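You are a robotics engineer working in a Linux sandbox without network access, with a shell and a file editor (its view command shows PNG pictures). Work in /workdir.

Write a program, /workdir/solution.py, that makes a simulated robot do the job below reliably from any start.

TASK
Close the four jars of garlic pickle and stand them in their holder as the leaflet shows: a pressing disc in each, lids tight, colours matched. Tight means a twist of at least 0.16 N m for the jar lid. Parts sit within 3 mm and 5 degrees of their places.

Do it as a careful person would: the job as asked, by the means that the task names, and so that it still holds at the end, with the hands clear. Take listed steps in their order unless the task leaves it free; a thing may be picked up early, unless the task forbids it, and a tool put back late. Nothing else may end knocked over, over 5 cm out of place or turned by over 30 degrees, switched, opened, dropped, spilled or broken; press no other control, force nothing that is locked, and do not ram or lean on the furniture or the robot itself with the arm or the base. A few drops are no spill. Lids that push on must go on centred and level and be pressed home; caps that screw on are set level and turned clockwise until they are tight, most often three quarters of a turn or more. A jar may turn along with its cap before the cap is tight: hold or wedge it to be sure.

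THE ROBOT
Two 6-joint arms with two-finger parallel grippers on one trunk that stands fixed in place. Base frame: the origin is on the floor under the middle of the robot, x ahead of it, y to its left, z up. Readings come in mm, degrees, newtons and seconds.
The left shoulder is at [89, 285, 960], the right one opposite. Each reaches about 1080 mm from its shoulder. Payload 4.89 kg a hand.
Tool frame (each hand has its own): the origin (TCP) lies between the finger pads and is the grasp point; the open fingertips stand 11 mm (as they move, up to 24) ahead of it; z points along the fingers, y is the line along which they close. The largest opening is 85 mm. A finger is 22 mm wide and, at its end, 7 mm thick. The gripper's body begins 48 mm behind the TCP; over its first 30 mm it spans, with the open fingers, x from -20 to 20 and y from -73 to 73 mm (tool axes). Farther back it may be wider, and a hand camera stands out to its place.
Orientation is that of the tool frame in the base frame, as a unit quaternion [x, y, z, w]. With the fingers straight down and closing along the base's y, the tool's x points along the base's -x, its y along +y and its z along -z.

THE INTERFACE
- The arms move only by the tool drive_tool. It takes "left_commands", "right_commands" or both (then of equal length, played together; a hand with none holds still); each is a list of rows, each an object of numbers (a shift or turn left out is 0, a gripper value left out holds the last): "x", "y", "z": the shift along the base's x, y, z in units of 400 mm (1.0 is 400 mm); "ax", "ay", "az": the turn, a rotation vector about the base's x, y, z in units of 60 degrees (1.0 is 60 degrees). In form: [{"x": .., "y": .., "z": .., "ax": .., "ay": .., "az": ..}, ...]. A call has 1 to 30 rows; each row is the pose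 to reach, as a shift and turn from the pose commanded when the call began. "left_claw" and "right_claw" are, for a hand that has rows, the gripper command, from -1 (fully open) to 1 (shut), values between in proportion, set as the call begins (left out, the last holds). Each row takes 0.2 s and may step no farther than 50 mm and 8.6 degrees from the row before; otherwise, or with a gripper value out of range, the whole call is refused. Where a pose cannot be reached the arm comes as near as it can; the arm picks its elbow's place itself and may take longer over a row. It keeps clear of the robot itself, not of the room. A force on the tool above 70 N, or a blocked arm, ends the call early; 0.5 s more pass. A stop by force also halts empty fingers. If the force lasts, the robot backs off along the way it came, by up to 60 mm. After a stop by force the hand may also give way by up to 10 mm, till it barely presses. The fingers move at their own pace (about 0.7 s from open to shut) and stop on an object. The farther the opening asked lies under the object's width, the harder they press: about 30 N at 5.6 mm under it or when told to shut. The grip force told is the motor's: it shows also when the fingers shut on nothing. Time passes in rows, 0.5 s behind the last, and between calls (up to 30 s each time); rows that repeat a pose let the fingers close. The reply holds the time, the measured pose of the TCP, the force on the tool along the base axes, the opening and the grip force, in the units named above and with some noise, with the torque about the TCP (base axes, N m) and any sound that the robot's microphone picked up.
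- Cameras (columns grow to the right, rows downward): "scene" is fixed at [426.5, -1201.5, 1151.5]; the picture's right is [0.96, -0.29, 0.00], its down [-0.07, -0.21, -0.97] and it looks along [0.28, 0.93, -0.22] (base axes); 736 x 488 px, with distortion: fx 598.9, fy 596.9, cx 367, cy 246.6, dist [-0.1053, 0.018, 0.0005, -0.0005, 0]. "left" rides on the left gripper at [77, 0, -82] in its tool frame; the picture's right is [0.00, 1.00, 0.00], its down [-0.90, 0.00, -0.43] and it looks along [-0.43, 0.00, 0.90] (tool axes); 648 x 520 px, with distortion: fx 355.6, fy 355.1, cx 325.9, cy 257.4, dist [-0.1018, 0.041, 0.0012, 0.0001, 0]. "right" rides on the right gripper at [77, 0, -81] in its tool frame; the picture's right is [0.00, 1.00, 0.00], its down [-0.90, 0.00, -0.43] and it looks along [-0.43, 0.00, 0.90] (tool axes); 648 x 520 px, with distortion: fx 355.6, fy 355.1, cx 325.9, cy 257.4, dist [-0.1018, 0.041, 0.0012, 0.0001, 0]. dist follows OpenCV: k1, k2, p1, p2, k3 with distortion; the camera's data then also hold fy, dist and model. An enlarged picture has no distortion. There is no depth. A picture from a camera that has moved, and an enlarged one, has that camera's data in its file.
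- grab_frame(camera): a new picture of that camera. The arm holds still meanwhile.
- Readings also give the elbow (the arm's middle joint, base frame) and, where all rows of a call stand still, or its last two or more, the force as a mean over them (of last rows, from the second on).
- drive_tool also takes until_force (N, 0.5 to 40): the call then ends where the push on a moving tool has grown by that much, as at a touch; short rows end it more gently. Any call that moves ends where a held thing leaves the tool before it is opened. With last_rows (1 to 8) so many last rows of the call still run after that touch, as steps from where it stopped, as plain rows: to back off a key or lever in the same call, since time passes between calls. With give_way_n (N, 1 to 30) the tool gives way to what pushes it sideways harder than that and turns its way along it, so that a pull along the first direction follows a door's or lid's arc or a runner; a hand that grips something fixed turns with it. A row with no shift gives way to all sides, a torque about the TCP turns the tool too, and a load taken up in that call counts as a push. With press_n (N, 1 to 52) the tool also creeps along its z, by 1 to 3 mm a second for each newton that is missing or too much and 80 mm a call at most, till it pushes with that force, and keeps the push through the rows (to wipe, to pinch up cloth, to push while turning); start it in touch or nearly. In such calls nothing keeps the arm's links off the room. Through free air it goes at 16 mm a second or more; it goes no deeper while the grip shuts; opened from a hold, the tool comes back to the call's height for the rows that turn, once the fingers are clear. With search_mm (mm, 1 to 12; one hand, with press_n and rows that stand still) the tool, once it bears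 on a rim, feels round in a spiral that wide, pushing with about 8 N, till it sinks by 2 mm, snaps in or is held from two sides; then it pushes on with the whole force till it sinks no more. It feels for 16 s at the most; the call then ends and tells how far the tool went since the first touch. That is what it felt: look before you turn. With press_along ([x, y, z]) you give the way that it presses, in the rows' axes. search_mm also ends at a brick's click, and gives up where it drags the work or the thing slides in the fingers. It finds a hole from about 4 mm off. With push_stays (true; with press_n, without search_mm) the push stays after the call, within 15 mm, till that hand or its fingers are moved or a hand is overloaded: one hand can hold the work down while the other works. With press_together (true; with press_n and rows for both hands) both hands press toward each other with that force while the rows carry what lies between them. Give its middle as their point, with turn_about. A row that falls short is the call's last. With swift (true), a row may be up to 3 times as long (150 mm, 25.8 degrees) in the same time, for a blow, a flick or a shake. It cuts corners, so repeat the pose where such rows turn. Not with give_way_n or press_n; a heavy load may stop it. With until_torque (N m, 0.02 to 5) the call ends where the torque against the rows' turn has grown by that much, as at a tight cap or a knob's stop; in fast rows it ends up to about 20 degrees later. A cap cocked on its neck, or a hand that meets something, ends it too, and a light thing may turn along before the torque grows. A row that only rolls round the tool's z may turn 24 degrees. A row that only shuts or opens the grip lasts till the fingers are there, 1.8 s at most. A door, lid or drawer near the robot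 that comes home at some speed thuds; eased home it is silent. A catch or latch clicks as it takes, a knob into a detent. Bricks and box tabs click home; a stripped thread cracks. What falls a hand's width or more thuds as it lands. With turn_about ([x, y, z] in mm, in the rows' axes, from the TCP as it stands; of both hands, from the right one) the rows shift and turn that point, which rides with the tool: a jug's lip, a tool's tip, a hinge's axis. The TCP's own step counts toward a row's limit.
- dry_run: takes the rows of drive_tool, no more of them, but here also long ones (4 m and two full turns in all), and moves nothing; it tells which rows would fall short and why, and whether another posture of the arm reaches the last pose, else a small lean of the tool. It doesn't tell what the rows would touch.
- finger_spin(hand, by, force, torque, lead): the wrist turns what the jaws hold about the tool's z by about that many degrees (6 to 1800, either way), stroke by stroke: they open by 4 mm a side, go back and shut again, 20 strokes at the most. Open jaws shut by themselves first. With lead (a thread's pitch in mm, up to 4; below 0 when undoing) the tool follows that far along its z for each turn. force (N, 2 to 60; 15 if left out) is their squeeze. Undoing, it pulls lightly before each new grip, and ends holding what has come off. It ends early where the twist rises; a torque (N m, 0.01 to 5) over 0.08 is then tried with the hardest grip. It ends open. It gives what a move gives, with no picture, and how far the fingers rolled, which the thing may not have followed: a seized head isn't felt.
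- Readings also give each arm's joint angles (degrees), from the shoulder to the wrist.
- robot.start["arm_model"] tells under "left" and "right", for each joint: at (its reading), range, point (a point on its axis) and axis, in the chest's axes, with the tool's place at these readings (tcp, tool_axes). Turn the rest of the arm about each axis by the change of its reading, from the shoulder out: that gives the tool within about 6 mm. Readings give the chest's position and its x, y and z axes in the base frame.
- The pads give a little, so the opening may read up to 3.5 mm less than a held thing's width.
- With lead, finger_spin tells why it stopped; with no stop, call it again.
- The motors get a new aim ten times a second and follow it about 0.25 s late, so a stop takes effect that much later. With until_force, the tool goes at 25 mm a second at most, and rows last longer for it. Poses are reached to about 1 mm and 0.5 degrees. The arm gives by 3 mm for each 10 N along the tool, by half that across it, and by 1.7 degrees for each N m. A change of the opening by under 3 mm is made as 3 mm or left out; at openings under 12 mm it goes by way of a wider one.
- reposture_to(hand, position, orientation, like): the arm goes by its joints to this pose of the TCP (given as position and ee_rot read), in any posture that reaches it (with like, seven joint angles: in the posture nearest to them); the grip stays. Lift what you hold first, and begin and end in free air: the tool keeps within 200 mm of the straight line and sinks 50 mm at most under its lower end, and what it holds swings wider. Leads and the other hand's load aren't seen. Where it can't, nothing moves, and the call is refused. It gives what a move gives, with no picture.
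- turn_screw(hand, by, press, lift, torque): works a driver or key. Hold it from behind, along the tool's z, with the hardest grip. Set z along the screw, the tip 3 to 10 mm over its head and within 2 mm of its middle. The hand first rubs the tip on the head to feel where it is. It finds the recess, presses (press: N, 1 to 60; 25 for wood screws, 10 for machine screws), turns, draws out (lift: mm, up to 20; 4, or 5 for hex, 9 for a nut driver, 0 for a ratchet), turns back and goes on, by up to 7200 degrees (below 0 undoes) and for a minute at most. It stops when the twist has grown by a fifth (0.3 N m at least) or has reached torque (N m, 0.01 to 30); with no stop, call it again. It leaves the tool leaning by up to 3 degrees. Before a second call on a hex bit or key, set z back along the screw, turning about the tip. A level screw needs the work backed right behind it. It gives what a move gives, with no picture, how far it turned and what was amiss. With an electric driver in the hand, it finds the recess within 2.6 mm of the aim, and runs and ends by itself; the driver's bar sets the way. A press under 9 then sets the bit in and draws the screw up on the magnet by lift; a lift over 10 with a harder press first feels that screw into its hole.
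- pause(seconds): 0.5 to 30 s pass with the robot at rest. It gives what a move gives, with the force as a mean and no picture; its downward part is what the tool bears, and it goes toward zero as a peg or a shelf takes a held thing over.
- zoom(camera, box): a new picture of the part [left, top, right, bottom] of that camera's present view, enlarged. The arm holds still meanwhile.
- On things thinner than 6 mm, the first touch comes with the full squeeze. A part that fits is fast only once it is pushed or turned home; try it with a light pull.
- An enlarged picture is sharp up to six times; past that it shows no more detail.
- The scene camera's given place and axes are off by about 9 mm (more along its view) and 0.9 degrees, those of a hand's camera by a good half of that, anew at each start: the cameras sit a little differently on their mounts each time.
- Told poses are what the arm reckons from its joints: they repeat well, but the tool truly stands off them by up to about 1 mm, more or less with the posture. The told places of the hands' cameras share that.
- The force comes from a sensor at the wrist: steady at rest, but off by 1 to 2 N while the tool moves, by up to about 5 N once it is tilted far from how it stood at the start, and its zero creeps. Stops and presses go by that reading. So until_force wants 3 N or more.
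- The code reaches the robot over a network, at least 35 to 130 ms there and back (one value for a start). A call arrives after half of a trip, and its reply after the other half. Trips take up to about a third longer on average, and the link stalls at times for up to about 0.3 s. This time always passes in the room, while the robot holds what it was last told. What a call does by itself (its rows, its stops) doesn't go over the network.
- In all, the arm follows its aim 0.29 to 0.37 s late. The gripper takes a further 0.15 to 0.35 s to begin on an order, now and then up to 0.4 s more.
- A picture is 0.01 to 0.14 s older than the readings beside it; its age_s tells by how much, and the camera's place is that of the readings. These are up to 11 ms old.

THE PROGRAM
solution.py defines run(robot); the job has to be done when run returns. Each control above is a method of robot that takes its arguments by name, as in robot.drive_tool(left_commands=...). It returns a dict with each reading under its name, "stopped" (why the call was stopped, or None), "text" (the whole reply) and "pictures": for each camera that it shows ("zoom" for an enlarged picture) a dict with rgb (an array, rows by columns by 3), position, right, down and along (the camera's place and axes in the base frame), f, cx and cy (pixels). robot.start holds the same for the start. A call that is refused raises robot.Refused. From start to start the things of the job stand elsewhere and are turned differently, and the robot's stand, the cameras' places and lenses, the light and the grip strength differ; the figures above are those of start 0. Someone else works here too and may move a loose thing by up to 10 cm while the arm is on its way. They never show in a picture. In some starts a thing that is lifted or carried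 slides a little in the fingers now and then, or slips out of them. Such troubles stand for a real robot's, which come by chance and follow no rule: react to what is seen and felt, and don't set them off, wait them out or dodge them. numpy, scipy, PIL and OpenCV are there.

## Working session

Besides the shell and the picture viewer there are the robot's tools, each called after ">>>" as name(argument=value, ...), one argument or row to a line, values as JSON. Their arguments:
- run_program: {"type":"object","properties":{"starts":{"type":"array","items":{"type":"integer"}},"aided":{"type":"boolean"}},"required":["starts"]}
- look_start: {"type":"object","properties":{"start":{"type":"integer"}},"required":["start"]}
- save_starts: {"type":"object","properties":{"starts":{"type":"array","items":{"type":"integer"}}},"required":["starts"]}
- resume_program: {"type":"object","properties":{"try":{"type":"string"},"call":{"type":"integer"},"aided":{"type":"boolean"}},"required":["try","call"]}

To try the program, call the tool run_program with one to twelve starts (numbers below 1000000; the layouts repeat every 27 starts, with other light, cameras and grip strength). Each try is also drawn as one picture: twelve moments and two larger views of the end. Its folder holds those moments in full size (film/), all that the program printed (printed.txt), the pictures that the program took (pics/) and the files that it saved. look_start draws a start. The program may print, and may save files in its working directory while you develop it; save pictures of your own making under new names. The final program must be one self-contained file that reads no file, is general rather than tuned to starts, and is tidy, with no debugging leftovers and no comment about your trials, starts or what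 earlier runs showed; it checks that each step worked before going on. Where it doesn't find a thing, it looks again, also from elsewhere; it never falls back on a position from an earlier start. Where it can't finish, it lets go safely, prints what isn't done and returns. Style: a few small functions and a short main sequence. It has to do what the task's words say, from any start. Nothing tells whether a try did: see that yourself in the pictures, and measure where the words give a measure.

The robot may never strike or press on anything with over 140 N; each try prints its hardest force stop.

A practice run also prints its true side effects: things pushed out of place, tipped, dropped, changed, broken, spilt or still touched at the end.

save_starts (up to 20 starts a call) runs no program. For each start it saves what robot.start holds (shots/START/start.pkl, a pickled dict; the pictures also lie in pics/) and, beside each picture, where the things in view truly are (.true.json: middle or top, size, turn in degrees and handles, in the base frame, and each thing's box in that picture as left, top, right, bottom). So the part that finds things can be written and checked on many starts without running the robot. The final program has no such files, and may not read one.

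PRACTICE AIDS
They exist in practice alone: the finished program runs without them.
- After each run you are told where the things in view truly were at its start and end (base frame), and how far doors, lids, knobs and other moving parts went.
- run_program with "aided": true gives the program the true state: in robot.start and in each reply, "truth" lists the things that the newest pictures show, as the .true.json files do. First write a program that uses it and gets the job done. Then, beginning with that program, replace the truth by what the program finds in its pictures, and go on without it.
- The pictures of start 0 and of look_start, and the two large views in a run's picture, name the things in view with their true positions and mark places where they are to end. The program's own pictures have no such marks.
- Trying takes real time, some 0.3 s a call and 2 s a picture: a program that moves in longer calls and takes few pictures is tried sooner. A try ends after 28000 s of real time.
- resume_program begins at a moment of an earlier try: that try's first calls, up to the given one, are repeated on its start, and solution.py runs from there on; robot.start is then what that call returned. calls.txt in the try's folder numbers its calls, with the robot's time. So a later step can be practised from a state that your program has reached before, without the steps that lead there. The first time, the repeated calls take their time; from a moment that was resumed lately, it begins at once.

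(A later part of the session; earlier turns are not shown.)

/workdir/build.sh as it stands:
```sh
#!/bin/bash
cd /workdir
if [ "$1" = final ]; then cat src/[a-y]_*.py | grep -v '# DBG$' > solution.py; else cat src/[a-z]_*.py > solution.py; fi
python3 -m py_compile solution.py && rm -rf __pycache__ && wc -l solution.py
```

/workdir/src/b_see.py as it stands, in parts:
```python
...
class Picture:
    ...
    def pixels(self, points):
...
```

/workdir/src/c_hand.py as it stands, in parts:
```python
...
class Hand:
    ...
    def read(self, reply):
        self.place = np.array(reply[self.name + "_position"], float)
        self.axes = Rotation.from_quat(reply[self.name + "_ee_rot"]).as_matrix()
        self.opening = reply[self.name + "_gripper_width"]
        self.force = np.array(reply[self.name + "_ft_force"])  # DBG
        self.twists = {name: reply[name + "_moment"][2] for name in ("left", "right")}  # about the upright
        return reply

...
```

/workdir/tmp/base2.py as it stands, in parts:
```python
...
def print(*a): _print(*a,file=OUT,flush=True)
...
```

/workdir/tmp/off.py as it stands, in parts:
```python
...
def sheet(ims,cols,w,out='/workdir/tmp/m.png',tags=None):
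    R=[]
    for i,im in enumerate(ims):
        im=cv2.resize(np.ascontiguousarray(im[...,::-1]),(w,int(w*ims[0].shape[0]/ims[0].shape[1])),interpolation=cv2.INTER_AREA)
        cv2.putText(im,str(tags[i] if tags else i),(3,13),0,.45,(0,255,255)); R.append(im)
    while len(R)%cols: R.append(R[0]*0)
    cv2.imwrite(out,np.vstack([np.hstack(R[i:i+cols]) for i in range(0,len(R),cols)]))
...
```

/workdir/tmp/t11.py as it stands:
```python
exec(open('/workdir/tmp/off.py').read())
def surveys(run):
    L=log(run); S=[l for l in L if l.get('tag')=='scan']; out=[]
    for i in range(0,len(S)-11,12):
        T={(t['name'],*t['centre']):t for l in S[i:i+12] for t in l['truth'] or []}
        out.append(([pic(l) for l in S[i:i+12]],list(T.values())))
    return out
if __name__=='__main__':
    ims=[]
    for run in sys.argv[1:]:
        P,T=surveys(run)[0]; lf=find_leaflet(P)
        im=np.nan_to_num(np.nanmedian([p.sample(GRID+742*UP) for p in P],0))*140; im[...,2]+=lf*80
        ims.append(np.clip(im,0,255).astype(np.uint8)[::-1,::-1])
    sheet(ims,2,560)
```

>>> resume_program(
  try="023_start14",
  call=394,
  aided=true,
)

```text
start 14: the program ran to its end; ended at 1000 s after 195 calls; force stops 0; side effects: none; picture: runs/025_start14/film.png
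truly, at the start (base frame, mm): wooden jar holder middle [892.0, 45.0, 752.0], turned -98.0 degrees; pickle jar middle [777.0, -181.0, 779.0], turned -116.0 degrees; pressing disc middle [761.0, -300.0, 749.0], turned -60.0 degrees; pickle jar middle [761.0, 283.0, 779.0], turned -130.0 degrees; pressing disc middle [790.0, 368.0, 749.0], turned -84.0 degrees; pickle jar middle [747.0, 186.0, 779.0], turned -114.0 degrees; pressing disc middle [877.0, -319.0, 749.0], turned -53.0 degrees; pickle jar middle [860.0, -206.0, 779.0], turned -86.0 degrees; pressing disc middle [911.0, 397.0, 749.0], turned -109.0 degrees; jar lid middle [871.0, 308.0, 747.0], turned -103.0 degrees; jar lid middle [992.0, -267.0, 747.0], turned -86.0 degrees; jar lid middle [956.0, -175.0, 747.0], turned -67.0 degrees; jar lid middle [950.0, 256.0, 747.0], turned -69.0 degrees
truly, at the end (base frame, mm): wooden jar holder middle [904.0, 42.0, 752.0], turned -106.0 degrees; pickle jar middle [942.0, 144.0, 785.0], turned -146.0 degrees; pressing disc middle [902.0, 6.0, 815.0], turned -61.0 degrees; pickle jar middle [921.0, 75.0, 785.0], turned -157.0 degrees; pressing disc middle [921.0, 75.0, 815.0], turned -86.0 degrees; pickle jar middle [901.0, 6.0, 785.0], turned -151.0 degrees; pressing disc middle [881.0, -64.0, 815.0], turned -49.0 degrees; pickle jar middle [882.0, -64.0, 785.0], turned -88.0 degrees; jar lid middle [942.0, 144.0, 822.0], turned -129.0 degrees; jar lid middle [921.0, 75.0, 826.0], turned -89.0 degrees; jar lid middle [901.0, 6.0, 826.0], turned -69.0 degrees; jar lid middle [882.0, -64.0, 826.0], turned -73.0 degrees; leaflet middle [1214.0, 39.0, 873.0], turned -107.0 degrees
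```

```bash
cd /workdir; cut -c1-260 runs/025_start14/out.txt | grep -v " found "
```

```text
0 == stand_jar red
700 holder [ 910.   42. -106.] [900.   44.2 -97.8]
700   fallen? red closed jar 0.96 [849.2 171.4 773.7] [93. -7. 36.] [100.   0.]
700 survey#11 [('closed jar', 'red', 819, 173)]
700 righting 150.0 left [-184.2    0.   180. ] 20.96968762563462 False
717 stripes 1.0
727   ! left call 36 stopped in row 5 (left hand): the held thing left the tool; the commanded pose is now the measured one 
731 SETBACK the left hand did not get there: stopped in row 5 (left hand): the held thing left the tool; the commanded pose is now the measured one
731 truth [('holder', 904, 43, 752, -106, 0), ('jar', 866, 194, 777, 102, 69), ('disc', 901, 6, 815, -62, 0), ('jar', 921, 75, 785, -157, 0), ('disc', 920, 75, 815, -87, 0), ('jar', 901, 6, 785, -151, 0), ('disc', 881, -64, 815, -49, 0), ('jar', 881, -63, 785,
731 == stand_jar red
763 holder [ 910.   38. -106.] [ 910.   42. -106.]
763   fallen? red closed jar 0.97 [858.3 194.  774.2] [93. -8. 36.] [100.   0.]
763 survey#24 [('closed jar', 'red', 828, 196)]
763 righting 151.4 left [-184.8    0.   180. ] 21.00035469034404 False
780 stripes 0.97
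807 righted [670.3  29.9 770.3] [ 1.  -0.4  0.1]
813 SETBACK the red closed jar lies on its side
813 truth [('holder', 904, 43, 752, -106, 0), ('jar', 675, 28, 766, -130, 90), ('disc', 901, 6, 815, -62, 0), ('jar', 921, 75, 785, -157, 0), ('disc', 920, 75, 815, -87, 0), ('jar', 901, 6, 785, -151, 0), ('disc', 881, -64, 815, -49, 0), ('jar', 881, -63, 785,
813 == stand_jar red
840 holder [ 912.   44. -106.] [ 910.   42. -106.]
840   fallen? red closed jar 0.93 [681.5  21.6 765.5] [ 76. -65.   4.] [10. 99.]
840 survey#37 [('closed jar', 'red', 705, 0)]
840 righting 2.3 left [-220.9  -35.   180. ] 57.34670214636074 True
859 stripes 0.74
870   ! left call 123 stopped in row 7 (left hand): the held thing left the tool; the commanded pose is now the measured one {'heard': 'thud, thud'}
874 SETBACK the left hand did not get there: stopped in row 7 (left hand): the held thing left the tool; the commanded pose is now the measured one
874 truth [('holder', 904, 42, 752, -106, 0), ('jar', 697, -132, 766, -138, 90), ('disc', 902, 6, 815, -61, 0), ('jar', 921, 75, 785, -157, 0), ('disc', 921, 75, 815, -86, 0), ('jar', 901, 6, 785, -151, 0), ('disc', 881, -64, 815, -49, 0), ('jar', 882, -64, 78
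874 == stand_jar red
907 holder [ 912.   42. -106.] [ 910.   42. -106.]
907   fallen? red closed jar 0.96 [ 692.3 -125.7  766.1] [-68.  73.  -1.] [  8. 100.]
907 survey#50 [('closed jar', 'red', 670, -102)]
907 righting 0.8 right [ 313.1  -35.  -180. ] 54.16103980598923 True
928 stripes 0.74
959 righted [670.3  30.1 786.7] [ 2.3  1.  -0.8]
966 plan -0.5 left [-46.  25. 180.] [-62.  25. 180.]
974 look#52 c177 red closed jar [671.9  32.1 740. ] moved [1.9 2.1 0. ] s 1.35 err [-1.1 -0.9  0. ] tilt 0 yaw -131
981 held#53 c181 red closed jar [671.9  31.5 740. ] moved [-0.  -0.6  0. ] s 1.30 err [-0.1 -0.5  0. ] tilt 0 yaw -131
985 held#54 c184 red closed jar [671.3  31.4 856.3] moved [0. 0. 0.] s 1.27 was 1.23 err [-1.7 -0.6  0.3] tilt 1 yaw -130
988 look#55 c186 red well [940.5 143.7 746. ] moved [ 0.8 -2.1  0. ] s 1.33 
989 held#56 c188 red closed jar [940.7 143.  856.4] moved [0. 0. 0.] s 1.27 was 1.27 err [-0.3  0.   0.4] tilt 0 yaw -147
995 down red closed jar [ 0.5  0.3 -0.2] [ 0.6 -0.7 -0.2]
1000 look#57 c194 red closed jar [940.7 143.2 746. ] moved [ 0.1 -0.5  0. ] s 1.20 err [-1.3 -0.8  0. ] tilt 0 yaw -146
1000 result None
1000 truth [('holder', 904, 42, 752, -106, 0), ('jar', 942, 144, 785, -146, 0), ('disc', 902, 6, 815, -61, 0), ('jar', 921, 75, 785, -157, 0), ('disc', 921, 75, 815, -86, 0), ('jar', 901, 6, 785, -151, 0), ('disc', 881, -64, 815, -49, 0), ('jar', 882, -64, 785
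1000 end; calls 195 real 303
```

```bash
cd /workdir; ./build.sh
```

```text
959 solution.py
```

>>> run_program(
  starts=[23,24,25,26,20,10,108,113,109,111,114,117],
  aided=true,
)

```text
start 23: the program ran to its end; ended at 1215 s after 765 calls; force stops 0; side effects: none; picture: runs/026_start23/film.png
truly, at the start (base frame, mm): wooden jar holder middle [879.0, 45.0, 752.0], turned -77.0 degrees; pickle jar middle [852.0, -162.0, 779.0], turned -114.0 degrees; pressing disc middle [965.0, -269.0, 749.0], turned -97.0 degrees; pickle jar middle [797.0, 340.0, 779.0], turned -87.0 degrees; pressing disc middle [848.0, 450.0, 749.0], turned -78.0 degrees; pickle jar middle [754.0, 242.0, 779.0], turned -99.0 degrees; pressing disc middle [905.0, -292.0, 749.0], turned -100.0 degrees; pickle jar middle [724.0, -156.0, 779.0], turned -113.0 degrees; pressing disc middle [897.0, 356.0, 749.0], turned -67.0 degrees; jar lid middle [898.0, 269.0, 747.0], turned -106.0 degrees; jar lid middle [1046.0, -152.0, 747.0], turned -86.0 degrees; jar lid middle [949.0, -180.0, 747.0], turned -88.0 degrees; jar lid middle [987.0, 380.0, 747.0], turned -89.0 degrees
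truly, at the end (base frame, mm): wooden jar holder middle [879.0, 45.0, 752.0], turned -77.0 degrees; pickle jar middle [864.0, 152.0, 785.0], turned -113.0 degrees; pickle jar middle [880.0, 82.0, 785.0], turned -98.0 degrees; pickle jar middle [895.0, 11.0, 785.0], turned -108.0 degrees; pickle jar middle [910.0, -59.0, 785.0], turned -99.0 degrees; jar lid middle [864.0, 152.0, 822.0], turned -106.0 degrees; jar lid middle [880.0, 82.0, 822.0], turned -82.0 degrees; jar lid middle [895.0, 11.0, 822.0], turned -89.0 degrees; jar lid middle [910.0, -59.0, 822.0], turned -90.0 degrees

start 24: the program ran to its end; ended at 1284 s after 787 calls; force stops 0; side effects: none; picture: runs/026_start24/film.png
truly, at the start (base frame, mm): wooden jar holder middle [908.0, 55.0, 752.0], turned -101.0 degrees; pickle jar middle [735.0, -159.0, 779.0], turned -130.0 degrees; pressing disc middle [843.0, -323.0, 749.0], turned -93.0 degrees; pickle jar middle [759.0, 337.0, 779.0], turned -104.0 degrees; pressing disc middle [865.0, 458.0, 749.0], turned -93.0 degrees; pickle jar middle [778.0, 165.0, 779.0], turned -82.0 degrees; pressing disc middle [827.0, -262.0, 749.0], turned -125.0 degrees; pickle jar middle [862.0, -177.0, 779.0], turned -91.0 degrees; pressing disc middle [925.0, 455.0, 749.0], turned -81.0 degrees; jar lid middle [971.0, 264.0, 747.0], turned -110.0 degrees; jar lid middle [922.0, -262.0, 747.0], turned -96.0 degrees; jar lid middle [963.0, -169.0, 747.0], turned -113.0 degrees; jar lid middle [870.0, 339.0, 747.0], turned -81.0 degrees
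truly, at the end (base frame, mm): wooden jar holder middle [907.0, 54.0, 752.0], turned -101.0 degrees; pressing disc middle [937.0, 158.0, 815.0], turned -93.0 degrees; pickle jar middle [908.0, 18.0, 785.0], turned -115.0 degrees; pickle jar middle [894.0, -53.0, 785.0], turned -93.0 degrees; pressing disc middle [923.0, 87.0, 815.0], turned -82.0 degrees; jar lid middle [908.0, 18.0, 822.0], turned -114.0 degrees; jar lid middle [894.0, -53.0, 822.0], turned -90.0 degrees

start 25: the program ran to its end; ended at 847 s after 589 calls; force stops 0; side effects: none; picture: runs/026_start25/film.png
truly, at the start (base frame, mm): wooden jar holder middle [863.0, 54.0, 752.0], turned -82.0 degrees; pickle jar middle [802.0, -154.0, 779.0], turned -142.0 degrees; pressing disc middle [768.0, -338.0, 749.0], turned -77.0 degrees; pickle jar middle [782.0, 252.0, 779.0], turned -89.0 degrees; pressing disc middle [768.0, 380.0, 749.0], turned -121.0 degrees; pickle jar middle [863.0, 282.0, 779.0], turned -101.0 degrees; pressing disc middle [880.0, -296.0, 749.0], turned -57.0 degrees; pickle jar middle [765.0, -266.0, 779.0], turned -70.0 degrees; pressing disc middle [836.0, 366.0, 749.0], turned -91.0 degrees; jar lid middle [946.0, 250.0, 747.0], turned -92.0 degrees; jar lid middle [1015.0, -263.0, 747.0], turned -88.0 degrees; jar lid middle [884.0, -209.0, 747.0], turned -82.0 degrees; jar lid middle [975.0, 335.0, 747.0], turned -98.0 degrees
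truly, at the end (base frame, mm): wooden jar holder middle [862.0, 54.0, 752.0], turned -82.0 degrees; pickle jar middle [855.0, 162.0, 785.0], turned -144.0 degrees; pressing disc middle [884.0, -53.0, 815.0], turned -78.0 degrees; pickle jar middle [863.0, 82.0, 792.0], turned -95.0 degrees; pickle jar middle [875.0, 20.0, 785.0], turned -117.0 degrees; pressing disc middle [874.0, 21.0, 815.0], turned -55.0 degrees; pickle jar middle [885.0, -53.0, 785.0], turned -55.0 degrees; jar lid middle [855.0, 162.0, 822.0], turned -93.0 degrees; jar lid middle [859.0, 70.0, 830.0], turned -78.0 degrees; jar lid middle [875.0, 20.0, 826.0], turned -82.0 degrees; jar lid middle [885.0, -53.0, 826.0], turned -98.0 degrees
Stopped, because the yellow capped jar is not where it should be. Not done:
tighten (yellow), stand jar (yellow), tighten (green), stand jar (green), tighten (blue), stand jar (blue)

start 26: the program ran to its end; ended at 1224 s after 755 calls; force stops 0; side effects: none; picture: runs/026_start26/film.png
truly, at the start (base frame, mm): wooden jar holder middle [863.0, 51.0, 752.0], turned -111.0 degrees; pickle jar middle [757.0, -174.0, 779.0], turned -126.0 degrees; pressing disc middle [828.0, -312.0, 749.0], turned -106.0 degrees; pickle jar middle [725.0, 273.0, 779.0], turned -107.0 degrees; pressing disc middle [831.0, 366.0, 749.0], turned -71.0 degrees; pickle jar middle [851.0, 281.0, 779.0], turned -113.0 degrees; pressing disc middle [908.0, -274.0, 749.0], turned -111.0 degrees; pickle jar middle [858.0, -203.0, 779.0], turned -95.0 degrees; pressing disc middle [903.0, 466.0, 749.0], turned -70.0 degrees; jar lid middle [938.0, 265.0, 747.0], turned -93.0 degrees; jar lid middle [1021.0, -203.0, 747.0], turned -105.0 degrees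; jar lid middle [930.0, -179.0, 747.0], turned -83.0 degrees; jar lid middle [931.0, 360.0, 747.0], turned -92.0 degrees
truly, at the end (base frame, mm): wooden jar holder middle [863.0, 51.0, 752.0], turned -112.0 degrees; pressing disc middle [832.0, -53.0, 815.0], turned -106.0 degrees; pickle jar middle [884.0, 82.0, 785.0], turned -152.0 degrees; pressing disc middle [884.0, 82.0, 815.0], turned -78.0 degrees; pickle jar middle [857.0, 15.0, 785.0], turned -151.0 degrees; pickle jar middle [832.0, -53.0, 785.0], turned -96.0 degrees; pressing disc middle [911.0, 148.0, 815.0], turned -74.0 degrees; jar lid middle [911.0, 149.0, 822.0], turned -96.0 degrees; jar lid middle [884.0, 82.0, 822.0], turned -111.0 degrees; jar lid middle [832.0, -53.0, 822.0], turned -108.0 degrees

start 20: the program ran to its end; ended at 1180 s after 752 calls; force stops 0; side effects: none; picture: runs/026_start20/film.png
truly, at the start (base frame, mm): wooden jar holder middle [869.0, 53.0, 752.0], turned -86.0 degrees; pickle jar middle [828.0, -164.0, 779.0], turned -101.0 degrees; pressing disc middle [739.0, -310.0, 749.0], turned -77.0 degrees; pickle jar middle [863.0, 349.0, 779.0], turned -94.0 degrees; pressing disc middle [793.0, 450.0, 749.0], turned -70.0 degrees; pickle jar middle [779.0, 265.0, 779.0], turned -72.0 degrees; pressing disc middle [989.0, -349.0, 749.0], turned -60.0 degrees; pickle jar middle [830.0, -255.0, 779.0], turned -66.0 degrees; pressing disc middle [937.0, 390.0, 749.0], turned -68.0 degrees; jar lid middle [859.0, 269.0, 747.0], turned -92.0 degrees; jar lid middle [929.0, -239.0, 747.0], turned -77.0 degrees; jar lid middle [978.0, -81.0, 747.0], turned -67.0 degrees; jar lid middle [954.0, 260.0, 747.0], turned -66.0 degrees
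truly, at the end (base frame, mm): wooden jar holder middle [868.0, 53.0, 752.0], turned -86.0 degrees; pickle jar middle [867.0, 161.0, 785.0], turned -100.0 degrees; pressing disc middle [879.0, 17.0, 815.0], turned -78.0 degrees; pickle jar middle [873.0, 90.0, 785.0], turned -112.0 degrees; pressing disc middle [868.0, 161.0, 815.0], turned -70.0 degrees; pickle jar middle [879.0, 17.0, 785.0], turned -89.0 degrees; pressing disc middle [884.0, -55.0, 815.0], turned -60.0 degrees; pickle jar middle [884.0, -55.0, 785.0], turned -59.0 degrees; pressing disc middle [873.0, 89.0, 815.0], turned -68.0 degrees; jar lid middle [867.0, 161.0, 822.0], turned -93.0 degrees; jar lid middle [873.0, 90.0, 822.0], turned -78.0 degrees; jar lid middle [879.0, 17.0, 822.0], turned -109.0 degrees; jar lid middle [884.0, -55.0, 822.0], turned -67.0 degrees

start 10: the program ran to its end; ended at 1509 s after 952 calls; force stops 0; side effects: none; picture: runs/026_start10/film.png
truly, at the start (base frame, mm): wooden jar holder middle [856.0, 60.0, 752.0], turned -92.0 degrees; pickle jar middle [747.0, -81.0, 779.0], turned -120.0 degrees; pressing disc middle [798.0, -338.0, 749.0], turned -79.0 degrees; pickle jar middle [775.0, 343.0, 779.0], turned -72.0 degrees; pressing disc middle [765.0, 433.0, 749.0], turned -98.0 degrees; pickle jar middle [742.0, 263.0, 779.0], turned -104.0 degrees; pressing disc middle [961.0, -298.0, 749.0], turned -89.0 degrees; pickle jar middle [848.0, -220.0, 779.0], turned -84.0 degrees; pressing disc middle [927.0, 390.0, 749.0], turned -86.0 degrees; jar lid middle [964.0, 237.0, 747.0], turned -68.0 degrees; jar lid middle [937.0, -227.0, 747.0], turned -92.0 degrees; jar lid middle [959.0, -41.0, 747.0], turned -121.0 degrees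; jar lid middle [1027.0, 354.0, 747.0], turned -83.0 degrees
truly, at the end (base frame, mm): wooden jar holder middle [856.0, 60.0, 752.0], turned -93.0 degrees; pickle jar middle [869.0, 167.0, 785.0], turned -120.0 degrees; pressing disc middle [859.0, -49.0, 815.0], turned -69.0 degrees; pickle jar middle [865.0, 96.0, 785.0], turned -100.0 degrees; pickle jar middle [862.0, 24.0, 785.0], turned -48.0 degrees; pickle jar middle [858.0, -48.0, 785.0], turned -22.0 degrees; jar lid middle [869.0, 167.0, 822.0], turned -66.0 degrees; jar lid middle [865.0, 96.0, 822.0], turned -94.0 degrees; jar lid middle [862.0, 24.0, 822.0], turned -119.0 degrees; jar lid middle [858.0, -48.0, 822.0], turned -18.0 degrees

start 108: the program ran to its end; ended at 604 s after 406 calls; force stops 0; side effects: none; picture: runs/026_start108/film.png
truly, at the start (base frame, mm): wooden jar holder middle [899.0, 45.0, 752.0], turned -94.0 degrees; pickle jar middle [789.0, -88.0, 779.0], turned -95.0 degrees; pressing disc middle [811.0, -347.0, 749.0], turned -118.0 degrees; pickle jar middle [739.0, 257.0, 779.0], turned -74.0 degrees; pressing disc middle [972.0, 351.0, 749.0], turned -110.0 degrees; pickle jar middle [776.0, 137.0, 779.0], turned -104.0 degrees; pressing disc middle [862.0, -267.0, 749.0], turned -116.0 degrees; pickle jar middle [792.0, -264.0, 779.0], turned -93.0 degrees; pressing disc middle [1000.0, 417.0, 749.0], turned -121.0 degrees; jar lid middle [870.0, 257.0, 747.0], turned -84.0 degrees; jar lid middle [996.0, -278.0, 747.0], turned -76.0 degrees; jar lid middle [888.0, -181.0, 747.0], turned -98.0 degrees; jar lid middle [867.0, 335.0, 747.0], turned -103.0 degrees
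truly, at the end (base frame, mm): wooden jar holder middle [899.0, 45.0, 752.0], turned -94.0 degrees; pickle jar middle [915.0, 152.0, 785.0], turned -95.0 degrees; pressing disc middle [905.0, 9.0, 815.0], turned -119.0 degrees; pickle jar middle [910.0, 80.0, 785.0], turned -98.0 degrees; pressing disc middle [911.0, 80.0, 815.0], turned -110.0 degrees; pickle jar middle [904.0, 9.0, 785.0], turned -129.0 degrees; pressing disc middle [883.0, -241.0, 750.0], turned 39.0 degrees; pickle jar middle [899.0, -62.0, 785.0], turned -93.0 degrees; pressing disc middle [915.0, 152.0, 815.0], turned -122.0 degrees; jar lid middle [870.0, 257.0, 747.0], turned -84.0 degrees; jar lid middle [996.0, -278.0, 747.0], turned -76.0 degrees; jar lid middle [888.0, -181.0, 747.0], turned -98.0 degrees; jar lid middle [867.0, 335.0, 747.0], turned -103.0 degrees
Stopped, because the blue disc is not where it should be. Not done:
add disc (blue), add lid (red), add lid (yellow), add lid (green), add lid (blue), tighten (red), stand jar (red), tighten (yellow), stand jar (yellow), tighten (green), stand jar (green), tighten (blue), stand jar (blue)

start 113: the program ran to its end; ended at 632 s after 443 calls; force stops 0; side effects: none; picture: runs/026_start113/film.png
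truly, at the start (base frame, mm): wooden jar holder middle [838.0, 58.0, 752.0], turned -99.0 degrees; pickle jar middle [773.0, -177.0, 779.0], turned -143.0 degrees; pressing disc middle [791.0, -335.0, 749.0], turned -120.0 degrees; pickle jar middle [773.0, 291.0, 779.0], turned -70.0 degrees; pressing disc middle [774.0, 397.0, 749.0], turned -108.0 degrees; pickle jar middle [869.0, 299.0, 779.0], turned -104.0 degrees; pressing disc middle [931.0, -342.0, 749.0], turned -86.0 degrees; pickle jar middle [869.0, -252.0, 779.0], turned -86.0 degrees; pressing disc middle [901.0, 415.0, 749.0], turned -91.0 degrees; jar lid middle [953.0, 255.0, 747.0], turned -90.0 degrees; jar lid middle [866.0, -155.0, 747.0], turned -53.0 degrees; jar lid middle [971.0, -174.0, 747.0], turned -75.0 degrees; jar lid middle [992.0, 375.0, 747.0], turned -72.0 degrees
truly, at the end (base frame, mm): wooden jar holder middle [837.0, 58.0, 752.0], turned -99.0 degrees; pickle jar middle [862.0, 163.0, 785.0], turned -143.0 degrees; pickle jar middle [851.0, 92.0, 785.0], turned -102.0 degrees; pressing disc middle [786.0, 405.0, 750.0], turned -20.0 degrees; pickle jar middle [840.0, 20.0, 785.0], turned -128.0 degrees; pressing disc middle [840.0, 20.0, 815.0], turned -86.0 degrees; pickle jar middle [829.0, -50.0, 785.0], turned -86.0 degrees; jar lid middle [866.0, -155.0, 747.0], turned -53.0 degrees; jar lid middle [971.0, -174.0, 747.0], turned -75.0 degrees
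Stopped, because the blue disc is not where it should be. Not done:
add disc (blue), add lid (red), add lid (yellow), add lid (green), add lid (blue), tighten (red), stand jar (red), tighten (yellow), stand jar (yellow), tighten (green), stand jar (green), tighten (blue), stand jar (blue)

start 109: the program ran to its end; ended at 1248 s after 749 calls; force stops 0; side effects: none; picture: runs/026_start109/film.png
truly, at the start (base frame, mm): wooden jar holder middle [907.0, 49.0, 752.0], turned -102.0 degrees; pickle jar middle [750.0, -73.0, 779.0], turned -113.0 degrees; pressing disc middle [792.0, -355.0, 749.0], turned -107.0 degrees; pickle jar middle [775.0, 326.0, 779.0], turned -64.0 degrees; pressing disc middle [788.0, 415.0, 749.0], turned -70.0 degrees; pickle jar middle [767.0, 191.0, 779.0], turned -98.0 degrees; pressing disc middle [957.0, -341.0, 749.0], turned -91.0 degrees; pickle jar middle [795.0, -200.0, 779.0], turned -81.0 degrees; pressing disc middle [880.0, 457.0, 749.0], turned -110.0 degrees; jar lid middle [867.0, 281.0, 747.0], turned -92.0 degrees; jar lid middle [928.0, -262.0, 747.0], turned -90.0 degrees; jar lid middle [889.0, -188.0, 747.0], turned -113.0 degrees; jar lid middle [951.0, 285.0, 747.0], turned -84.0 degrees
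truly, at the end (base frame, mm): wooden jar holder middle [906.0, 49.0, 752.0], turned -101.0 degrees; pickle jar middle [935.0, 153.0, 785.0], turned -122.0 degrees; pressing disc middle [893.0, -58.0, 815.0], turned -109.0 degrees; pickle jar middle [921.0, 83.0, 785.0], turned -97.0 degrees; pressing disc middle [921.0, 83.0, 815.0], turned -71.0 degrees; pickle jar middle [907.0, 11.0, 785.0], turned -130.0 degrees; pickle jar middle [894.0, -58.0, 785.0], turned -85.0 degrees; pressing disc middle [934.0, 152.0, 815.0], turned -118.0 degrees; jar lid middle [935.0, 153.0, 822.0], turned -101.0 degrees; jar lid middle [921.0, 83.0, 822.0], turned -92.0 degrees; jar lid middle [907.0, 11.0, 822.0], turned -114.0 degrees; jar lid middle [894.0, -58.0, 822.0], turned -87.0 degrees

start 111: the program ran to its end; ended at 1228 s after 742 calls; force stops 0; side effects: none; picture: runs/026_start111/film.png
truly, at the start (base frame, mm): wooden jar holder middle [909.0, 57.0, 752.0], turned -104.0 degrees; pickle jar middle [769.0, -56.0, 779.0], turned -111.0 degrees; pressing disc middle [853.0, -335.0, 749.0], turned -105.0 degrees; pickle jar middle [782.0, 255.0, 779.0], turned -100.0 degrees; pressing disc middle [744.0, 355.0, 749.0], turned -76.0 degrees; pickle jar middle [778.0, 173.0, 779.0], turned -104.0 degrees; pressing disc middle [923.0, -311.0, 749.0], turned -82.0 degrees; pickle jar middle [856.0, -236.0, 779.0], turned -107.0 degrees; pressing disc middle [884.0, 409.0, 749.0], turned -120.0 degrees; jar lid middle [902.0, 262.0, 747.0], turned -91.0 degrees; jar lid middle [1052.0, -139.0, 747.0], turned -96.0 degrees; jar lid middle [938.0, -208.0, 747.0], turned -82.0 degrees; jar lid middle [946.0, 329.0, 747.0], turned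 -92.0 degrees
truly, at the end (base frame, mm): wooden jar holder middle [908.0, 57.0, 752.0], turned -104.0 degrees; pickle jar middle [942.0, 160.0, 785.0], turned -111.0 degrees; pressing disc middle [890.0, -51.0, 815.0], turned -105.0 degrees; pickle jar middle [925.0, 90.0, 785.0], turned -132.0 degrees; pressing disc middle [925.0, 90.0, 815.0], turned -78.0 degrees; pickle jar middle [907.0, 19.0, 785.0], turned -145.0 degrees; pressing disc middle [908.0, 19.0, 815.0], turned -90.0 degrees; pickle jar middle [890.0, -51.0, 785.0], turned -105.0 degrees; pressing disc middle [942.0, 159.0, 815.0], turned -122.0 degrees; jar lid middle [942.0, 160.0, 822.0], turned -92.0 degrees; jar lid middle [925.0, 90.0, 822.0], turned -98.0 degrees; jar lid middle [907.0, 19.0, 822.0], turned -91.0 degrees; jar lid middle [890.0, -51.0, 822.0], turned -101.0 degrees

start 114: the program ran to its end; ended at 1262 s after 740 calls; force stops 0; side effects: none; picture: runs/026_start114/film.png
truly, at the start (base frame, mm): wooden jar holder middle [890.0, 58.0, 752.0], turned -85.0 degrees; pickle jar middle [746.0, -97.0, 779.0], turned -127.0 degrees; pressing disc middle [753.0, -311.0, 749.0], turned -61.0 degrees; pickle jar middle [744.0, 365.0, 779.0], turned -81.0 degrees; pressing disc middle [807.0, 443.0, 749.0], turned -86.0 degrees; pickle jar middle [852.0, 264.0, 779.0], turned -75.0 degrees; pressing disc middle [861.0, -374.0, 749.0], turned -127.0 degrees; pickle jar middle [834.0, -249.0, 779.0], turned -65.0 degrees; pressing disc middle [867.0, 446.0, 749.0], turned -80.0 degrees; jar lid middle [938.0, 268.0, 747.0], turned -105.0 degrees; jar lid middle [1067.0, -130.0, 747.0], turned -63.0 degrees; jar lid middle [955.0, -187.0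, 747.0], turned -55.0 degrees; jar lid middle [973.0, 356.0, 747.0], turned -104.0 degrees
truly, at the end (base frame, mm): wooden jar holder middle [890.0, 57.0, 752.0], turned -85.0 degrees; pickle jar middle [888.0, 166.0, 785.0], turned -128.0 degrees; pressing disc middle [902.0, 23.0, 815.0], turned -63.0 degrees; pickle jar middle [895.0, 94.0, 785.0], turned -99.0 degrees; pressing disc middle [894.0, 94.0, 815.0], turned -87.0 degrees; pickle jar middle [901.0, 22.0, 785.0], turned -93.0 degrees; pressing disc middle [909.0, -49.0, 815.0], turned -128.0 degrees; pickle jar middle [909.0, -49.0, 785.0], turned -59.0 degrees; pressing disc middle [889.0, 167.0, 815.0], turned -81.0 degrees; jar lid middle [888.0, 166.0, 822.0], turned -106.0 degrees; jar lid middle [895.0, 94.0, 822.0], turned -48.0 degrees; jar lid middle [901.0, 22.0, 822.0], turned -57.0 degrees; jar lid middle [909.0, -49.0, 822.0], turned -104.0 degrees

start 117: the program ran to its end; ended at 1178 s after 714 calls; force stops 0; side effects: none; picture: runs/026_start117/film.png
truly, at the start (base frame, mm): wooden jar holder middle [839.0, 51.0, 752.0], turned -90.0 degrees; pickle jar middle [784.0, -151.0, 779.0], turned -92.0 degrees; pressing disc middle [843.0, -265.0, 749.0], turned -72.0 degrees; pickle jar middle [730.0, 235.0, 779.0], turned -135.0 degrees; pressing disc middle [760.0, 388.0, 749.0], turned -60.0 degrees; pickle jar middle [861.0, 265.0, 779.0], turned -103.0 degrees; pressing disc middle [854.0, -374.0, 749.0], turned -107.0 degrees; pickle jar middle [752.0, -245.0, 779.0], turned -89.0 degrees; pressing disc middle [967.0, 451.0, 749.0], turned -79.0 degrees; jar lid middle [1010.0, 179.0, 747.0], turned -108.0 degrees; jar lid middle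 [927.0, -256.0, 747.0], turned -70.0 degrees; jar lid middle [902.0, -171.0, 747.0], turned -86.0 degrees; jar lid middle [875.0, 344.0, 747.0], turned -72.0 degrees
truly, at the end (base frame, mm): wooden jar holder middle [839.0, 51.0, 752.0], turned -90.0 degrees; pressing disc middle [847.0, 16.0, 815.0], turned -66.0 degrees; pickle jar middle [847.0, 88.0, 785.0], turned -157.0 degrees; pressing disc middle [848.0, 87.0, 815.0], turned -67.0 degrees; pickle jar middle [847.0, 15.0, 785.0], turned -112.0 degrees; pressing disc middle [848.0, -57.0, 815.0], turned -106.0 degrees; pickle jar middle [848.0, -57.0, 785.0], turned -88.0 degrees; pressing disc middle [847.0, 160.0, 815.0], turned -80.0 degrees; jar lid middle [847.0, 88.0, 822.0], turned -78.0 degrees; jar lid middle [847.0, 15.0, 822.0], turned -79.0 degrees; jar lid middle [848.0, -57.0, 822.0], turned -72.0 degrees
```

```bash
cd /workdir; python3 tmp/an.py 026_start25 026_start108 026_start113
```

```text
##### 026_start25
0 == stand_jar red
   102 down red jar [0.3 0.3 6. ] [ 1.3 -0.4 1. ]
   104 searched {} [0.2 0.5 5.8] [ 1.5 -0.2 6.5]
   104 held#25 c64 red jar [857.9 161.9 746. ] moved [ 0. -0.1 -5.8] s 0.78 was 0.56 err [ 1.9 -1.1 0. ] tilt 0 yaw -143
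110 == stand_jar yellow
   142 look#32 c89 yellow jar [869.3 88.8 746. ] moved [ 4. -3.2 0. ] s 0.61 err [ 3.3 -2.2 0. ] tilt 0 yaw -105
432 == tighten red
   460 look#98 c316 red lid [670.1 29.9 814. ] moved [ 0.4 -0.1 3.3] s 1.41 err [0.1 0.9 1. ] tilt 0 yaw -92
614 == tighten yellow
   628 ! left call 411 stopped in row 5 (left hand): the held thing left the tool; the commanded pose is now the measured one
   631 SETBACK the left hand did not get there: stopped in row 5 (left hand): the held thing left the tool; the commanded pose is now the measured one
631 == tighten yellow
   667 look#121 c442 yellow capped jar [863.8 96.8 746. ] moved [-2.5 6.4 0. ] s 0.45 err [ 0.8 14.8 1. ] tilt 19 yaw -95
   667 SETBACK the yellow capped jar is not where it should be
667 == tighten yellow
   703 look#134 c471 yellow capped jar [865.8 98.2 746. ] moved [-0.5 7.8 0. ] s 0.44 err [ 2.8 16.2 1. ] tilt 19 yaw -95
   703 SETBACK the yellow capped jar is not where it should be
703 == tighten yellow
   738 look#147 c500 yellow capped jar [859.8 95.6 746. ] moved [-6.5 5.1 0. ] s 0.45 err [-3.2 13.6 1. ] tilt 19 yaw -95
   738 SETBACK the yellow capped jar is not where it should be
738 == tighten yellow
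774 == tighten yellow
809 == tighten yellow
   847 end; calls 589 real 972
##### 026_start108
272 == add_disc green
   289 ! right call 179 stopped in row 6 (right hand): the held thing left the tool; the commanded pose is now the measured one {'heard': 'thud'}
   292 SETBACK the right hand did not get there: stopped in row 6 (right hand): the held thing left the tool; the commanded pose is now the measured one
358 == add_disc blue
   360 look#76 c230 blue disc [901.7 -64. 806. ] moved [ 3. -2. 0.] s 0.49 err [ -3.3 -73. 0. ] tilt 0 yaw -119
   360 SETBACK the blue disc is not where it should be
360 == add_disc blue
   399 look#89 c259 blue disc [890.2 -63.5 806. ] moved [-8.5 -1.5 0. ] s 0.52 err [-14.8 -72.5 0. ] tilt 0 yaw -119
   399 SETBACK the blue disc is not where it should be
399 == add_disc blue
   440 look#102 c288 blue disc [890.6 -63.1 806. ] moved [-8.1 -1.1 0. ] s 0.52 err [-14.4 -72.1 0. ] tilt 0 yaw -119
   440 SETBACK the blue disc is not where it should be
440 == add_disc blue
   480 look#115 c317 blue disc [893.7 -63.9 806. ] moved [-5. -1.9 0. ] s 0.47 err [-11.3 -72.9 0. ] tilt 0 yaw -119
   480 SETBACK the blue disc is not where it should be
480 == add_disc blue
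   520 look#128 c346 blue disc [888.4 -62.4 806. ] moved [-10.2 -0.4 0. ] s 0.52 err [-16.6 -71.4 0. ] tilt 0 yaw -119
   520 SETBACK the blue disc is not where it should be
520 == add_disc blue
   560 look#141 c375 blue disc [887.9 -62. 806. ] moved [-10.8 -0. 0. ] s 0.51 err [-17.1 -71. 0. ] tilt 0 yaw -119
560 == add_disc blue
   604 end; calls 406 real 654
##### 026_start113
144 == stand_jar green
   174 look#37 c107 green jar [845.3 18.3 746. ] moved [ 5.6 -3.2 0. ] s 0.59 err [ 5.3 -2.7 0. ] tilt 0 yaw -128
238 == add_disc yellow
   251 ! left call 158 stopped in row 3 (left hand): the held thing left the tool; the commanded pose is now the measured one
   255 SETBACK the left hand did not get there: stopped in row 3 (left hand): the held thing left the tool; the commanded pose is now the measured one
255 == add_disc yellow
   302 ! left call 197 stopped in row 6 (left hand): the held thing left the tool; the commanded pose is now the measured one {'heard': 'thud'}
   305 SETBACK the left hand did not get there: stopped in row 6 (left hand): the held thing left the tool; the commanded pose is now the measured one
394 == add_disc blue
   395 look#90 c267 blue disc [828. -43.5 806. ] moved [-0.9 6.9 0. ] s 0.50 err [-12. -63.5 0. ] tilt 0 yaw -86
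   395 SETBACK the blue disc is not where it should be
395 == add_disc blue
   434 look#103 c296 blue disc [823.1 -46. 806. ] moved [-5.8 4.4 0. ] s 0.53 err [-16.9 -66. 0. ] tilt 0 yaw -86
   434 SETBACK the blue disc is not where it should be
434 == add_disc blue
   473 look#116 c325 blue disc [822.9 -46.8 806. ] moved [-6. 3.6 0. ] s 0.56 err [-17.1 -66.8 0. ] tilt 0 yaw -86
   473 SETBACK the blue disc is not where it should be
473 == add_disc blue
   511 look#129 c354 blue disc [823.2 -45.8 806. ] moved [-5.7 4.6 0. ] s 0.56 err [-16.8 -65.8 0. ] tilt 0 yaw -86
   511 SETBACK the blue disc is not where it should be
511 == add_disc blue
550 == add_disc blue
589 == add_disc blue
   632 end; calls 443 real 691
```

```bash
cd /workdir; python3 tmp/an.py 026_start{23,24,26,20,10,109,111,114,117}
```

```text
##### 026_start23
0 == stand_jar red
   69 found solid [ 724. -154.] 0.59
138 == stand_jar green
   160 down green jar [ 0.5 -0.1 14.3] [-1.3 -1.1 -3.1]
   162 searched {} [ 0.7 -0.1 0.1] [-2.7 0.1 7.2]
283 == add_disc blue
   288 look#63 c195 blue disc [ 906. -306.6 740. ] moved [ 2. -14.6 0. ] s 0.25 err [11. 57.4 0. ] tilt 0 yaw -103
   288 SETBACK the blue disc is not where it should be
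376 == add_lid yellow
   402 down yellow lid [-0.1 0. 5.7] [ 1.3 -3.1 -1.1]
   404 searched {} [-0.2 -0.5 0. ] [ 0.2 -3.2 8.4]
612 == stand_jar red
   628 held#117 c425 red closed jar [671.5 28.5 832.5] moved [ -0.5 0.6 -23.4] s 1.28 was 0.66 err [0.5 0.5 0.5] tilt 0 yaw -113
642 == tighten yellow
   660 down yellow capped jar [0. 0.3 6.8] [-1.2 -1.2 -0.3]
   663 searched {} [ 0.2 -0.6 6.5] [-0.8 -1.5 6.7]
   663 held#125 c452 yellow capped jar [669.8 30.3 740.1] moved [-0.8 0.9 -6.4] s 1.29 was 0.61 err [0.8 0.3 0.1] tilt 0 yaw -89
828 == tighten green
   868 look#141 c572 green lid [669.8 31.2 813.5] moved [0.6 0.8 2.8] s 1.39 err [0.8 0.2 0.5] tilt 0 yaw -128
1022 == tighten blue
   1055 look#155 c677 blue lid [671.1 30.4 813.3] moved [0.7 0.6 2.6] s 1.38 err [0.1 0.4 0.3] tilt 0 yaw -105
1178 == stand_jar blue
   1215 end; calls 765 real 1450
##### 026_start24
143 == stand_jar green
   147 look#32 c90 green jar [780.5 177.7 740. ] moved [ 4.5 13.7 0. ] s 0.25 err [-14.5 -37.3 0. ] tilt 0 yaw -82
   147 SETBACK the green jar is not where it should be
148 == stand_jar green
   208 down green jar [ 0.6 0.1 13.9] [ 0.5 0.9 -1.2]
   210 searched {} [-0. -0.3 -0.6] [-0.4 0.4 4.2]
485 == tighten red
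   514 look#111 c347 red lid [670.2 29.5 814.1] moved [ 0.4 -0.1 3.4] s 1.45 err [-0.8 -0.5 1.1] tilt 0 yaw -95
646 == stand_jar red
   669 down red closed jar [ 0.5 -0.2 14.8] [ 0.6 0.6 -0.9]
   672 searched {} [ 0.6 -0.4 -0. ] [0.1 0.5 8.8]
869 == tighten green
   908 look#140 c578 green lid [669.8 30. 814.1] moved [0.2 0.3 3.4] s 1.42 err [-1.2 -0. 1.1] tilt 0 yaw -129
1077 == tighten blue
   1110 look#154 c692 blue lid [670.1 30.1 814. ] moved [0.4 0.2 3.3] s 1.39 err [-0.9 -0.9 1. ] tilt 0 yaw -89
1246 == stand_jar blue
   1284 end; calls 787 real 1497
##### 026_start26
0 == stand_jar red
   98 held#22 c57 red jar [ 756.5 -173.4 849.6] moved [-0.8 0.5 -6.3] s 0.88 was 0.52 err [-0.5 1.6 0.6] tilt 1 yaw -127
   108 down red jar [-0.1 -0.3 15. ] [ 0.6 0.1 -0.9]
   111 searched {} [ 0.9 -0.7 -0.5] [-0.8 -1.5 10.1]
431 == tighten red
   460 look#98 c317 red lid [670.3 29.4 814. ] moved [0.5 0.2 3.3] s 1.42 err [-0.7 0.4 1. ] tilt 0 yaw -71
621 == tighten yellow
   660 look#112 c432 yellow lid [669.1 30.2 813.5] moved [-0.6 0.4 2.8] s 1.38 err [0.1 1.2 0.5] tilt 0 yaw -114
790 == stand_jar yellow
   819 down yellow closed jar [-0. -0.6 13. ] [ 1.4 0.6 -2.8]
   821 searched {} [-0.3 0.1 -0.6] [ 0.4 -0.1 7.5]
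826 == tighten green
   858 look#127 c548 green lid [669.1 30.3 813.8] moved [-0.6 0.3 3.1] s 1.38 err [0.1 1.3 0.8] tilt 0 yaw -92
1025 == tighten blue
   1058 look#141 c664 blue lid [669.3 30.3 813.7] moved [-0.5 0.2 3. ] s 1.37 err [0.3 1.3 0.7] tilt 0 yaw -107
1186 == stand_jar blue
   1224 end; calls 755 real 1448
##### 026_start20
358 == add_lid green
   358 plan 56.1 right [ 86. 54. -180.] [ 46. 54. -180.]
   375 look#83 c264 green packed jar [879.6 17.4 746. ] moved [-0. -1.2 0. ] s 0.49 err [ 0.6 -0.6 0. ] tilt 0 yaw -88
414 == tighten red
   442 look#97 c314 red lid [669.8 29.2 813.3] moved [-0.1 -0.3 2.6] s 1.42 err [-0.2 1.2 0.3] tilt 0 yaw -92
593 == tighten yellow
   620 look#111 c424 yellow lid [669.4 29.9 813.3] moved [0.2 0.1 2.6] s 1.38 err [0.4 0.9 0.3] tilt 0 yaw -61
1144 == stand_jar blue
   1180 end; calls 752 real 1397
##### 026_start10
137 == stand_jar green
   150 ! left call 96 stopped in row 5 (left hand): the held thing left the tool; the commanded pose is now the measured one
   154 SETBACK the left hand did not get there: stopped in row 5 (left hand): the held thing left the tool; the commanded pose is now the measured one
154 == stand_jar green
   234 look#47 c148 green jar [677.1 21.5 740. ] moved [ 7.1 -8.5 0. ] s 0.11 err [-68.9 58.5 0. ] tilt 0 yaw -48
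   234 SETBACK the green jar is not where it should be
298 == stand_jar blue
   320 down blue jar [0.4 0.4 2.9] [ 0.6 -0.8 1.9]
   322 searched {} [0.5 0.4 2.9] [ 0.2 -0.3 6.7]
   322 held#71 c214 blue jar [859. -49.8 745.5] moved [-0.8 -0.7 -3.4] s 0.81 was 0.64 err [-1. -1.8 -0.5] tilt 1 yaw -87
496 == add_lid green
   512 look#112 c354 green packed jar [858.6 18.3 746. ] moved [-3.6 -3.3 0. ] s 0.44 err [-4.4 -4.7 0. ] tilt 0 yaw -49
   517 down green lid [0.1 0.1 6.3] [ 0.4 -1.8 3.4]
   520 searched {} [0.2 0.1 6.1] [-0.1 -1.9 8. ]
   536 ! right call 361 {'the right tool went since the first touch': [-0.7, 0.6, 0.1]}
   536 searched {'search_mm': 4} [-0.5 0.8 5.9] [-0.3 -1.4 9.5]
   536 held#115 c362 green lid [858. 19.5 824.7] moved [0. 0. 0.] s 1.17 was 1.14 err [-1. -1.5 2.7] tilt 6 yaw -160
642 == tighten red
1371 == stand_jar blue
1394 == stand_jar blue
   1509 end; calls 952 real 1725
##### 026_start109
0 == stand_jar red
   71 found solid [ 796. -200.] 0.59
438 == tighten red
   468 look#97 c314 red lid [670.3 28.6 813.8] moved [ 0.7 -0. 3.1] s 1.44 err [1.3 1.6 0.8] tilt 0 yaw -84
635 == tighten yellow
   664 look#111 c425 yellow lid [670.2 29.5 813.5] moved [0.6 0.3 2.8] s 1.40 err [0.2 1.5 0.5] tilt 0 yaw -58
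803 == stand_jar yellow
   826 down yellow closed jar [ 0.6 -0.2 15.2] [ 0.3 -0.6 -2.5]
   829 searched {} [ 0.5 0.5 -0.4] [ 0.6 -0.9 7.2]
834 == tighten green
   874 look#126 c545 green lid [670.4 31.8 814.2] moved [0.4 2.4 3.5] s 1.36 err [0.4 0.8 1.2] tilt 0 yaw -129
1039 == tighten blue
   1073 look#140 c656 blue lid [670.5 31.9 814.2] moved [0.4 2.3 3.5] s 1.35 err [0.5 1.9 1.2] tilt 0 yaw -85
1210 == stand_jar blue
   1248 end; calls 749 real 1463
##### 026_start111
376 == add_lid green
   392 look#83 c264 green packed jar [907.3 20.4 746. ] moved [-0.7 0.1 0. ] s 0.61 err [0.3 0.4 0. ] tilt 0 yaw -136
433 == tighten red
   462 look#97 c314 red lid [670.6 29.3 813.6] moved [0.1 0. 2.9] s 1.41 err [0.6 0.3 0.6] tilt 0 yaw -75
628 == tighten yellow
   657 look#111 c426 yellow lid [671.1 30.5 813.3] moved [ 0.5 -0.1 2.6] s 1.37 err [0.1 0.5 0.3] tilt 0 yaw -56
818 == tighten green
   857 look#125 c539 green lid [669.9 30.1 814. ] moved [-0.7 0.6 3.3] s 1.35 err [-0.1 0.1 1. ] tilt 0 yaw -98
1022 == tighten blue
   1056 look#139 c648 blue lid [670. 30.2 813.7] moved [-0.7 0.8 3. ] s 1.34 err [0. 0.2 0.7] tilt 0 yaw -100
1188 == stand_jar blue
   1216 down blue closed jar [ 0.1 0.3 15.1] [ 0. -1.6 -1.2]
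   1218 searched {} [ 0.1 0.1 -0.1] [-1. -0.9 5. ]
   1228 end; calls 742 real 1456
##### 026_start114
210 == add_disc red
   236 down red disc [-0.1 0. 1.9] [-0.3 1.4 1.4]
451 == tighten red
   481 look#97 c314 red lid [670.5 29.4 814.3] moved [ 0.4 -0.2 3.6] s 1.43 err [0.5 0.4 1.3] tilt 0 yaw -106
649 == tighten yellow
   678 look#111 c425 yellow lid [670.3 29.9 813.4] moved [ 0.3 -0.1 2.7] s 1.40 err [ 0.3 -0.1 0.4] tilt 0 yaw -30
845 == tighten green
   886 look#125 c538 green lid [671.8 30.6 814.1] moved [0.7 1.5 3.4] s 1.38 err [0.8 0.6 1.1] tilt 0 yaw -87
1054 == tighten blue
   1088 look#139 c650 blue lid [672. 31.2 814.1] moved [1. 1.6 3.4] s 1.36 err [1. 0.2 1.1] tilt 0 yaw -111
1223 == stand_jar blue
   1262 end; calls 740 real 1463
##### 026_start117
344 == add_lid yellow
   370 down yellow lid [0.2 0.4 5.6] [-1.8 1.5 0.4]
   372 searched {} [ 0.3 0.9 -0.3] [-2.8 0.3 8.4]
432 == tighten red
   448 held#96 c307 red capped jar [668.3 32.3 849.1] moved [-0.9 1.9 -6.2] s 1.23 was 0.53 err [-0.7 0.3 0.1] tilt 1 yaw -92
   460 look#98 c316 red lid [671. 29. 813.3] moved [-0.1 0.2 2.6] s 1.42 err [ 0. -1. 0.3] tilt 0 yaw -107
790 == tighten green
   830 look#126 c525 green lid [670.2 32. 813.4] moved [0.2 0.8 2.7] s 1.37 err [-0.8 0. 0.4] tilt 0 yaw -110
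981 == tighten blue
   1015 look#140 c626 blue lid [670.5 31. 813.4] moved [0.4 0.4 2.7] s 1.37 err [-0.5 -1. 0.4] tilt 0 yaw -79
1141 == stand_jar blue
   1178 end; calls 714 real 1379
```

```bash
cd /workdir; cat > tmp/t33.py <<'E'
exec(open('/workdir/tmp/t11.py').read().split("if __name__")[0])
ims=[];tags=[]
for run,kind,near in (('026_start108','disc',(883,-241)),('026_start113','disc',(786,405)),('026_start25','jar',(863,82))):
    P,T=surveys(run)[-1]
    t=min([t for t in T if t['name'].endswith(kind)],key=lambda t:np.hypot(*(np.array(t['centre'][:2])-near))); print(t)
    c=np.array(t['centre']); n=0
    for p in sorted(P,key=lambda p:np.linalg.norm(p.place-c)):
        u=p.pixels(c).astype(int); r=int(355*(30 if kind=='disc' else 70)/np.linalg.norm(p.place-c))
        if r<u[0]<648-r and r<u[1]<400-r and n<5:
            ims.append(cv2.resize(np.clip(p.rgb[u[1]-r:u[1]+r,u[0]-r:u[0]+r]*130,0,255).astype(np.uint8),(220,220),interpolation=cv2.INTER_CUBIC)); n+=1
    while len(ims)%5: ims.append(ims[0]*0)
sheet(ims,5,220)
E
python3 tmp/t33.py; grep -n "found white" runs/026_start108/out.txt | tail -8;  grep -n "found white" runs/026_start113/out.txt | tail -8
```

```text
{'name': 'pressing disc', 'centre': [883.0, -241.0, 750.0], 'size': [35.0, 35.0, 18.0], 'yaw': 39.0, 'tilt': 130, 'foot_top_z': [729.0, 771.0]}
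{'name': 'pressing disc', 'centre': [786.0, 405.0, 750.0], 'size': [35.0, 35.0, 18.0], 'yaw': -20.0, 'tilt': 130, 'foot_top_z': [725.0, 775.0]}
{'name': 'pickle jar', 'centre': [863.0, 82.0, 792.0], 'size': [52.0, 52.0, 79.0], 'yaw': -95.0, 'tilt': 19, 'foot_top_z': [745.0, 839.0]}
9:74   found white [1000.  418.] 1.0
10:74   found white [ 810. -346.] 1.0
11:74   found white [970. 352.] 0.99
12:74   found white [ 864. -266.] 0.97
84:325   found white [ 810. -346.] 1.0
10:72   found white [ 932. -342.] 1.0
11:72   found white [900. 414.] 1.0
12:72   found white [774. 396.] 1.0
75:283   found white [ 932. -342.] 1.0
76:283   found white [ 790. -336.] 1.0
77:283   found white [774. 396.] 1.0
91:332   found white [ 790. -336.] 1.0
92:332   found white [ 932. -344.] 1.0
```

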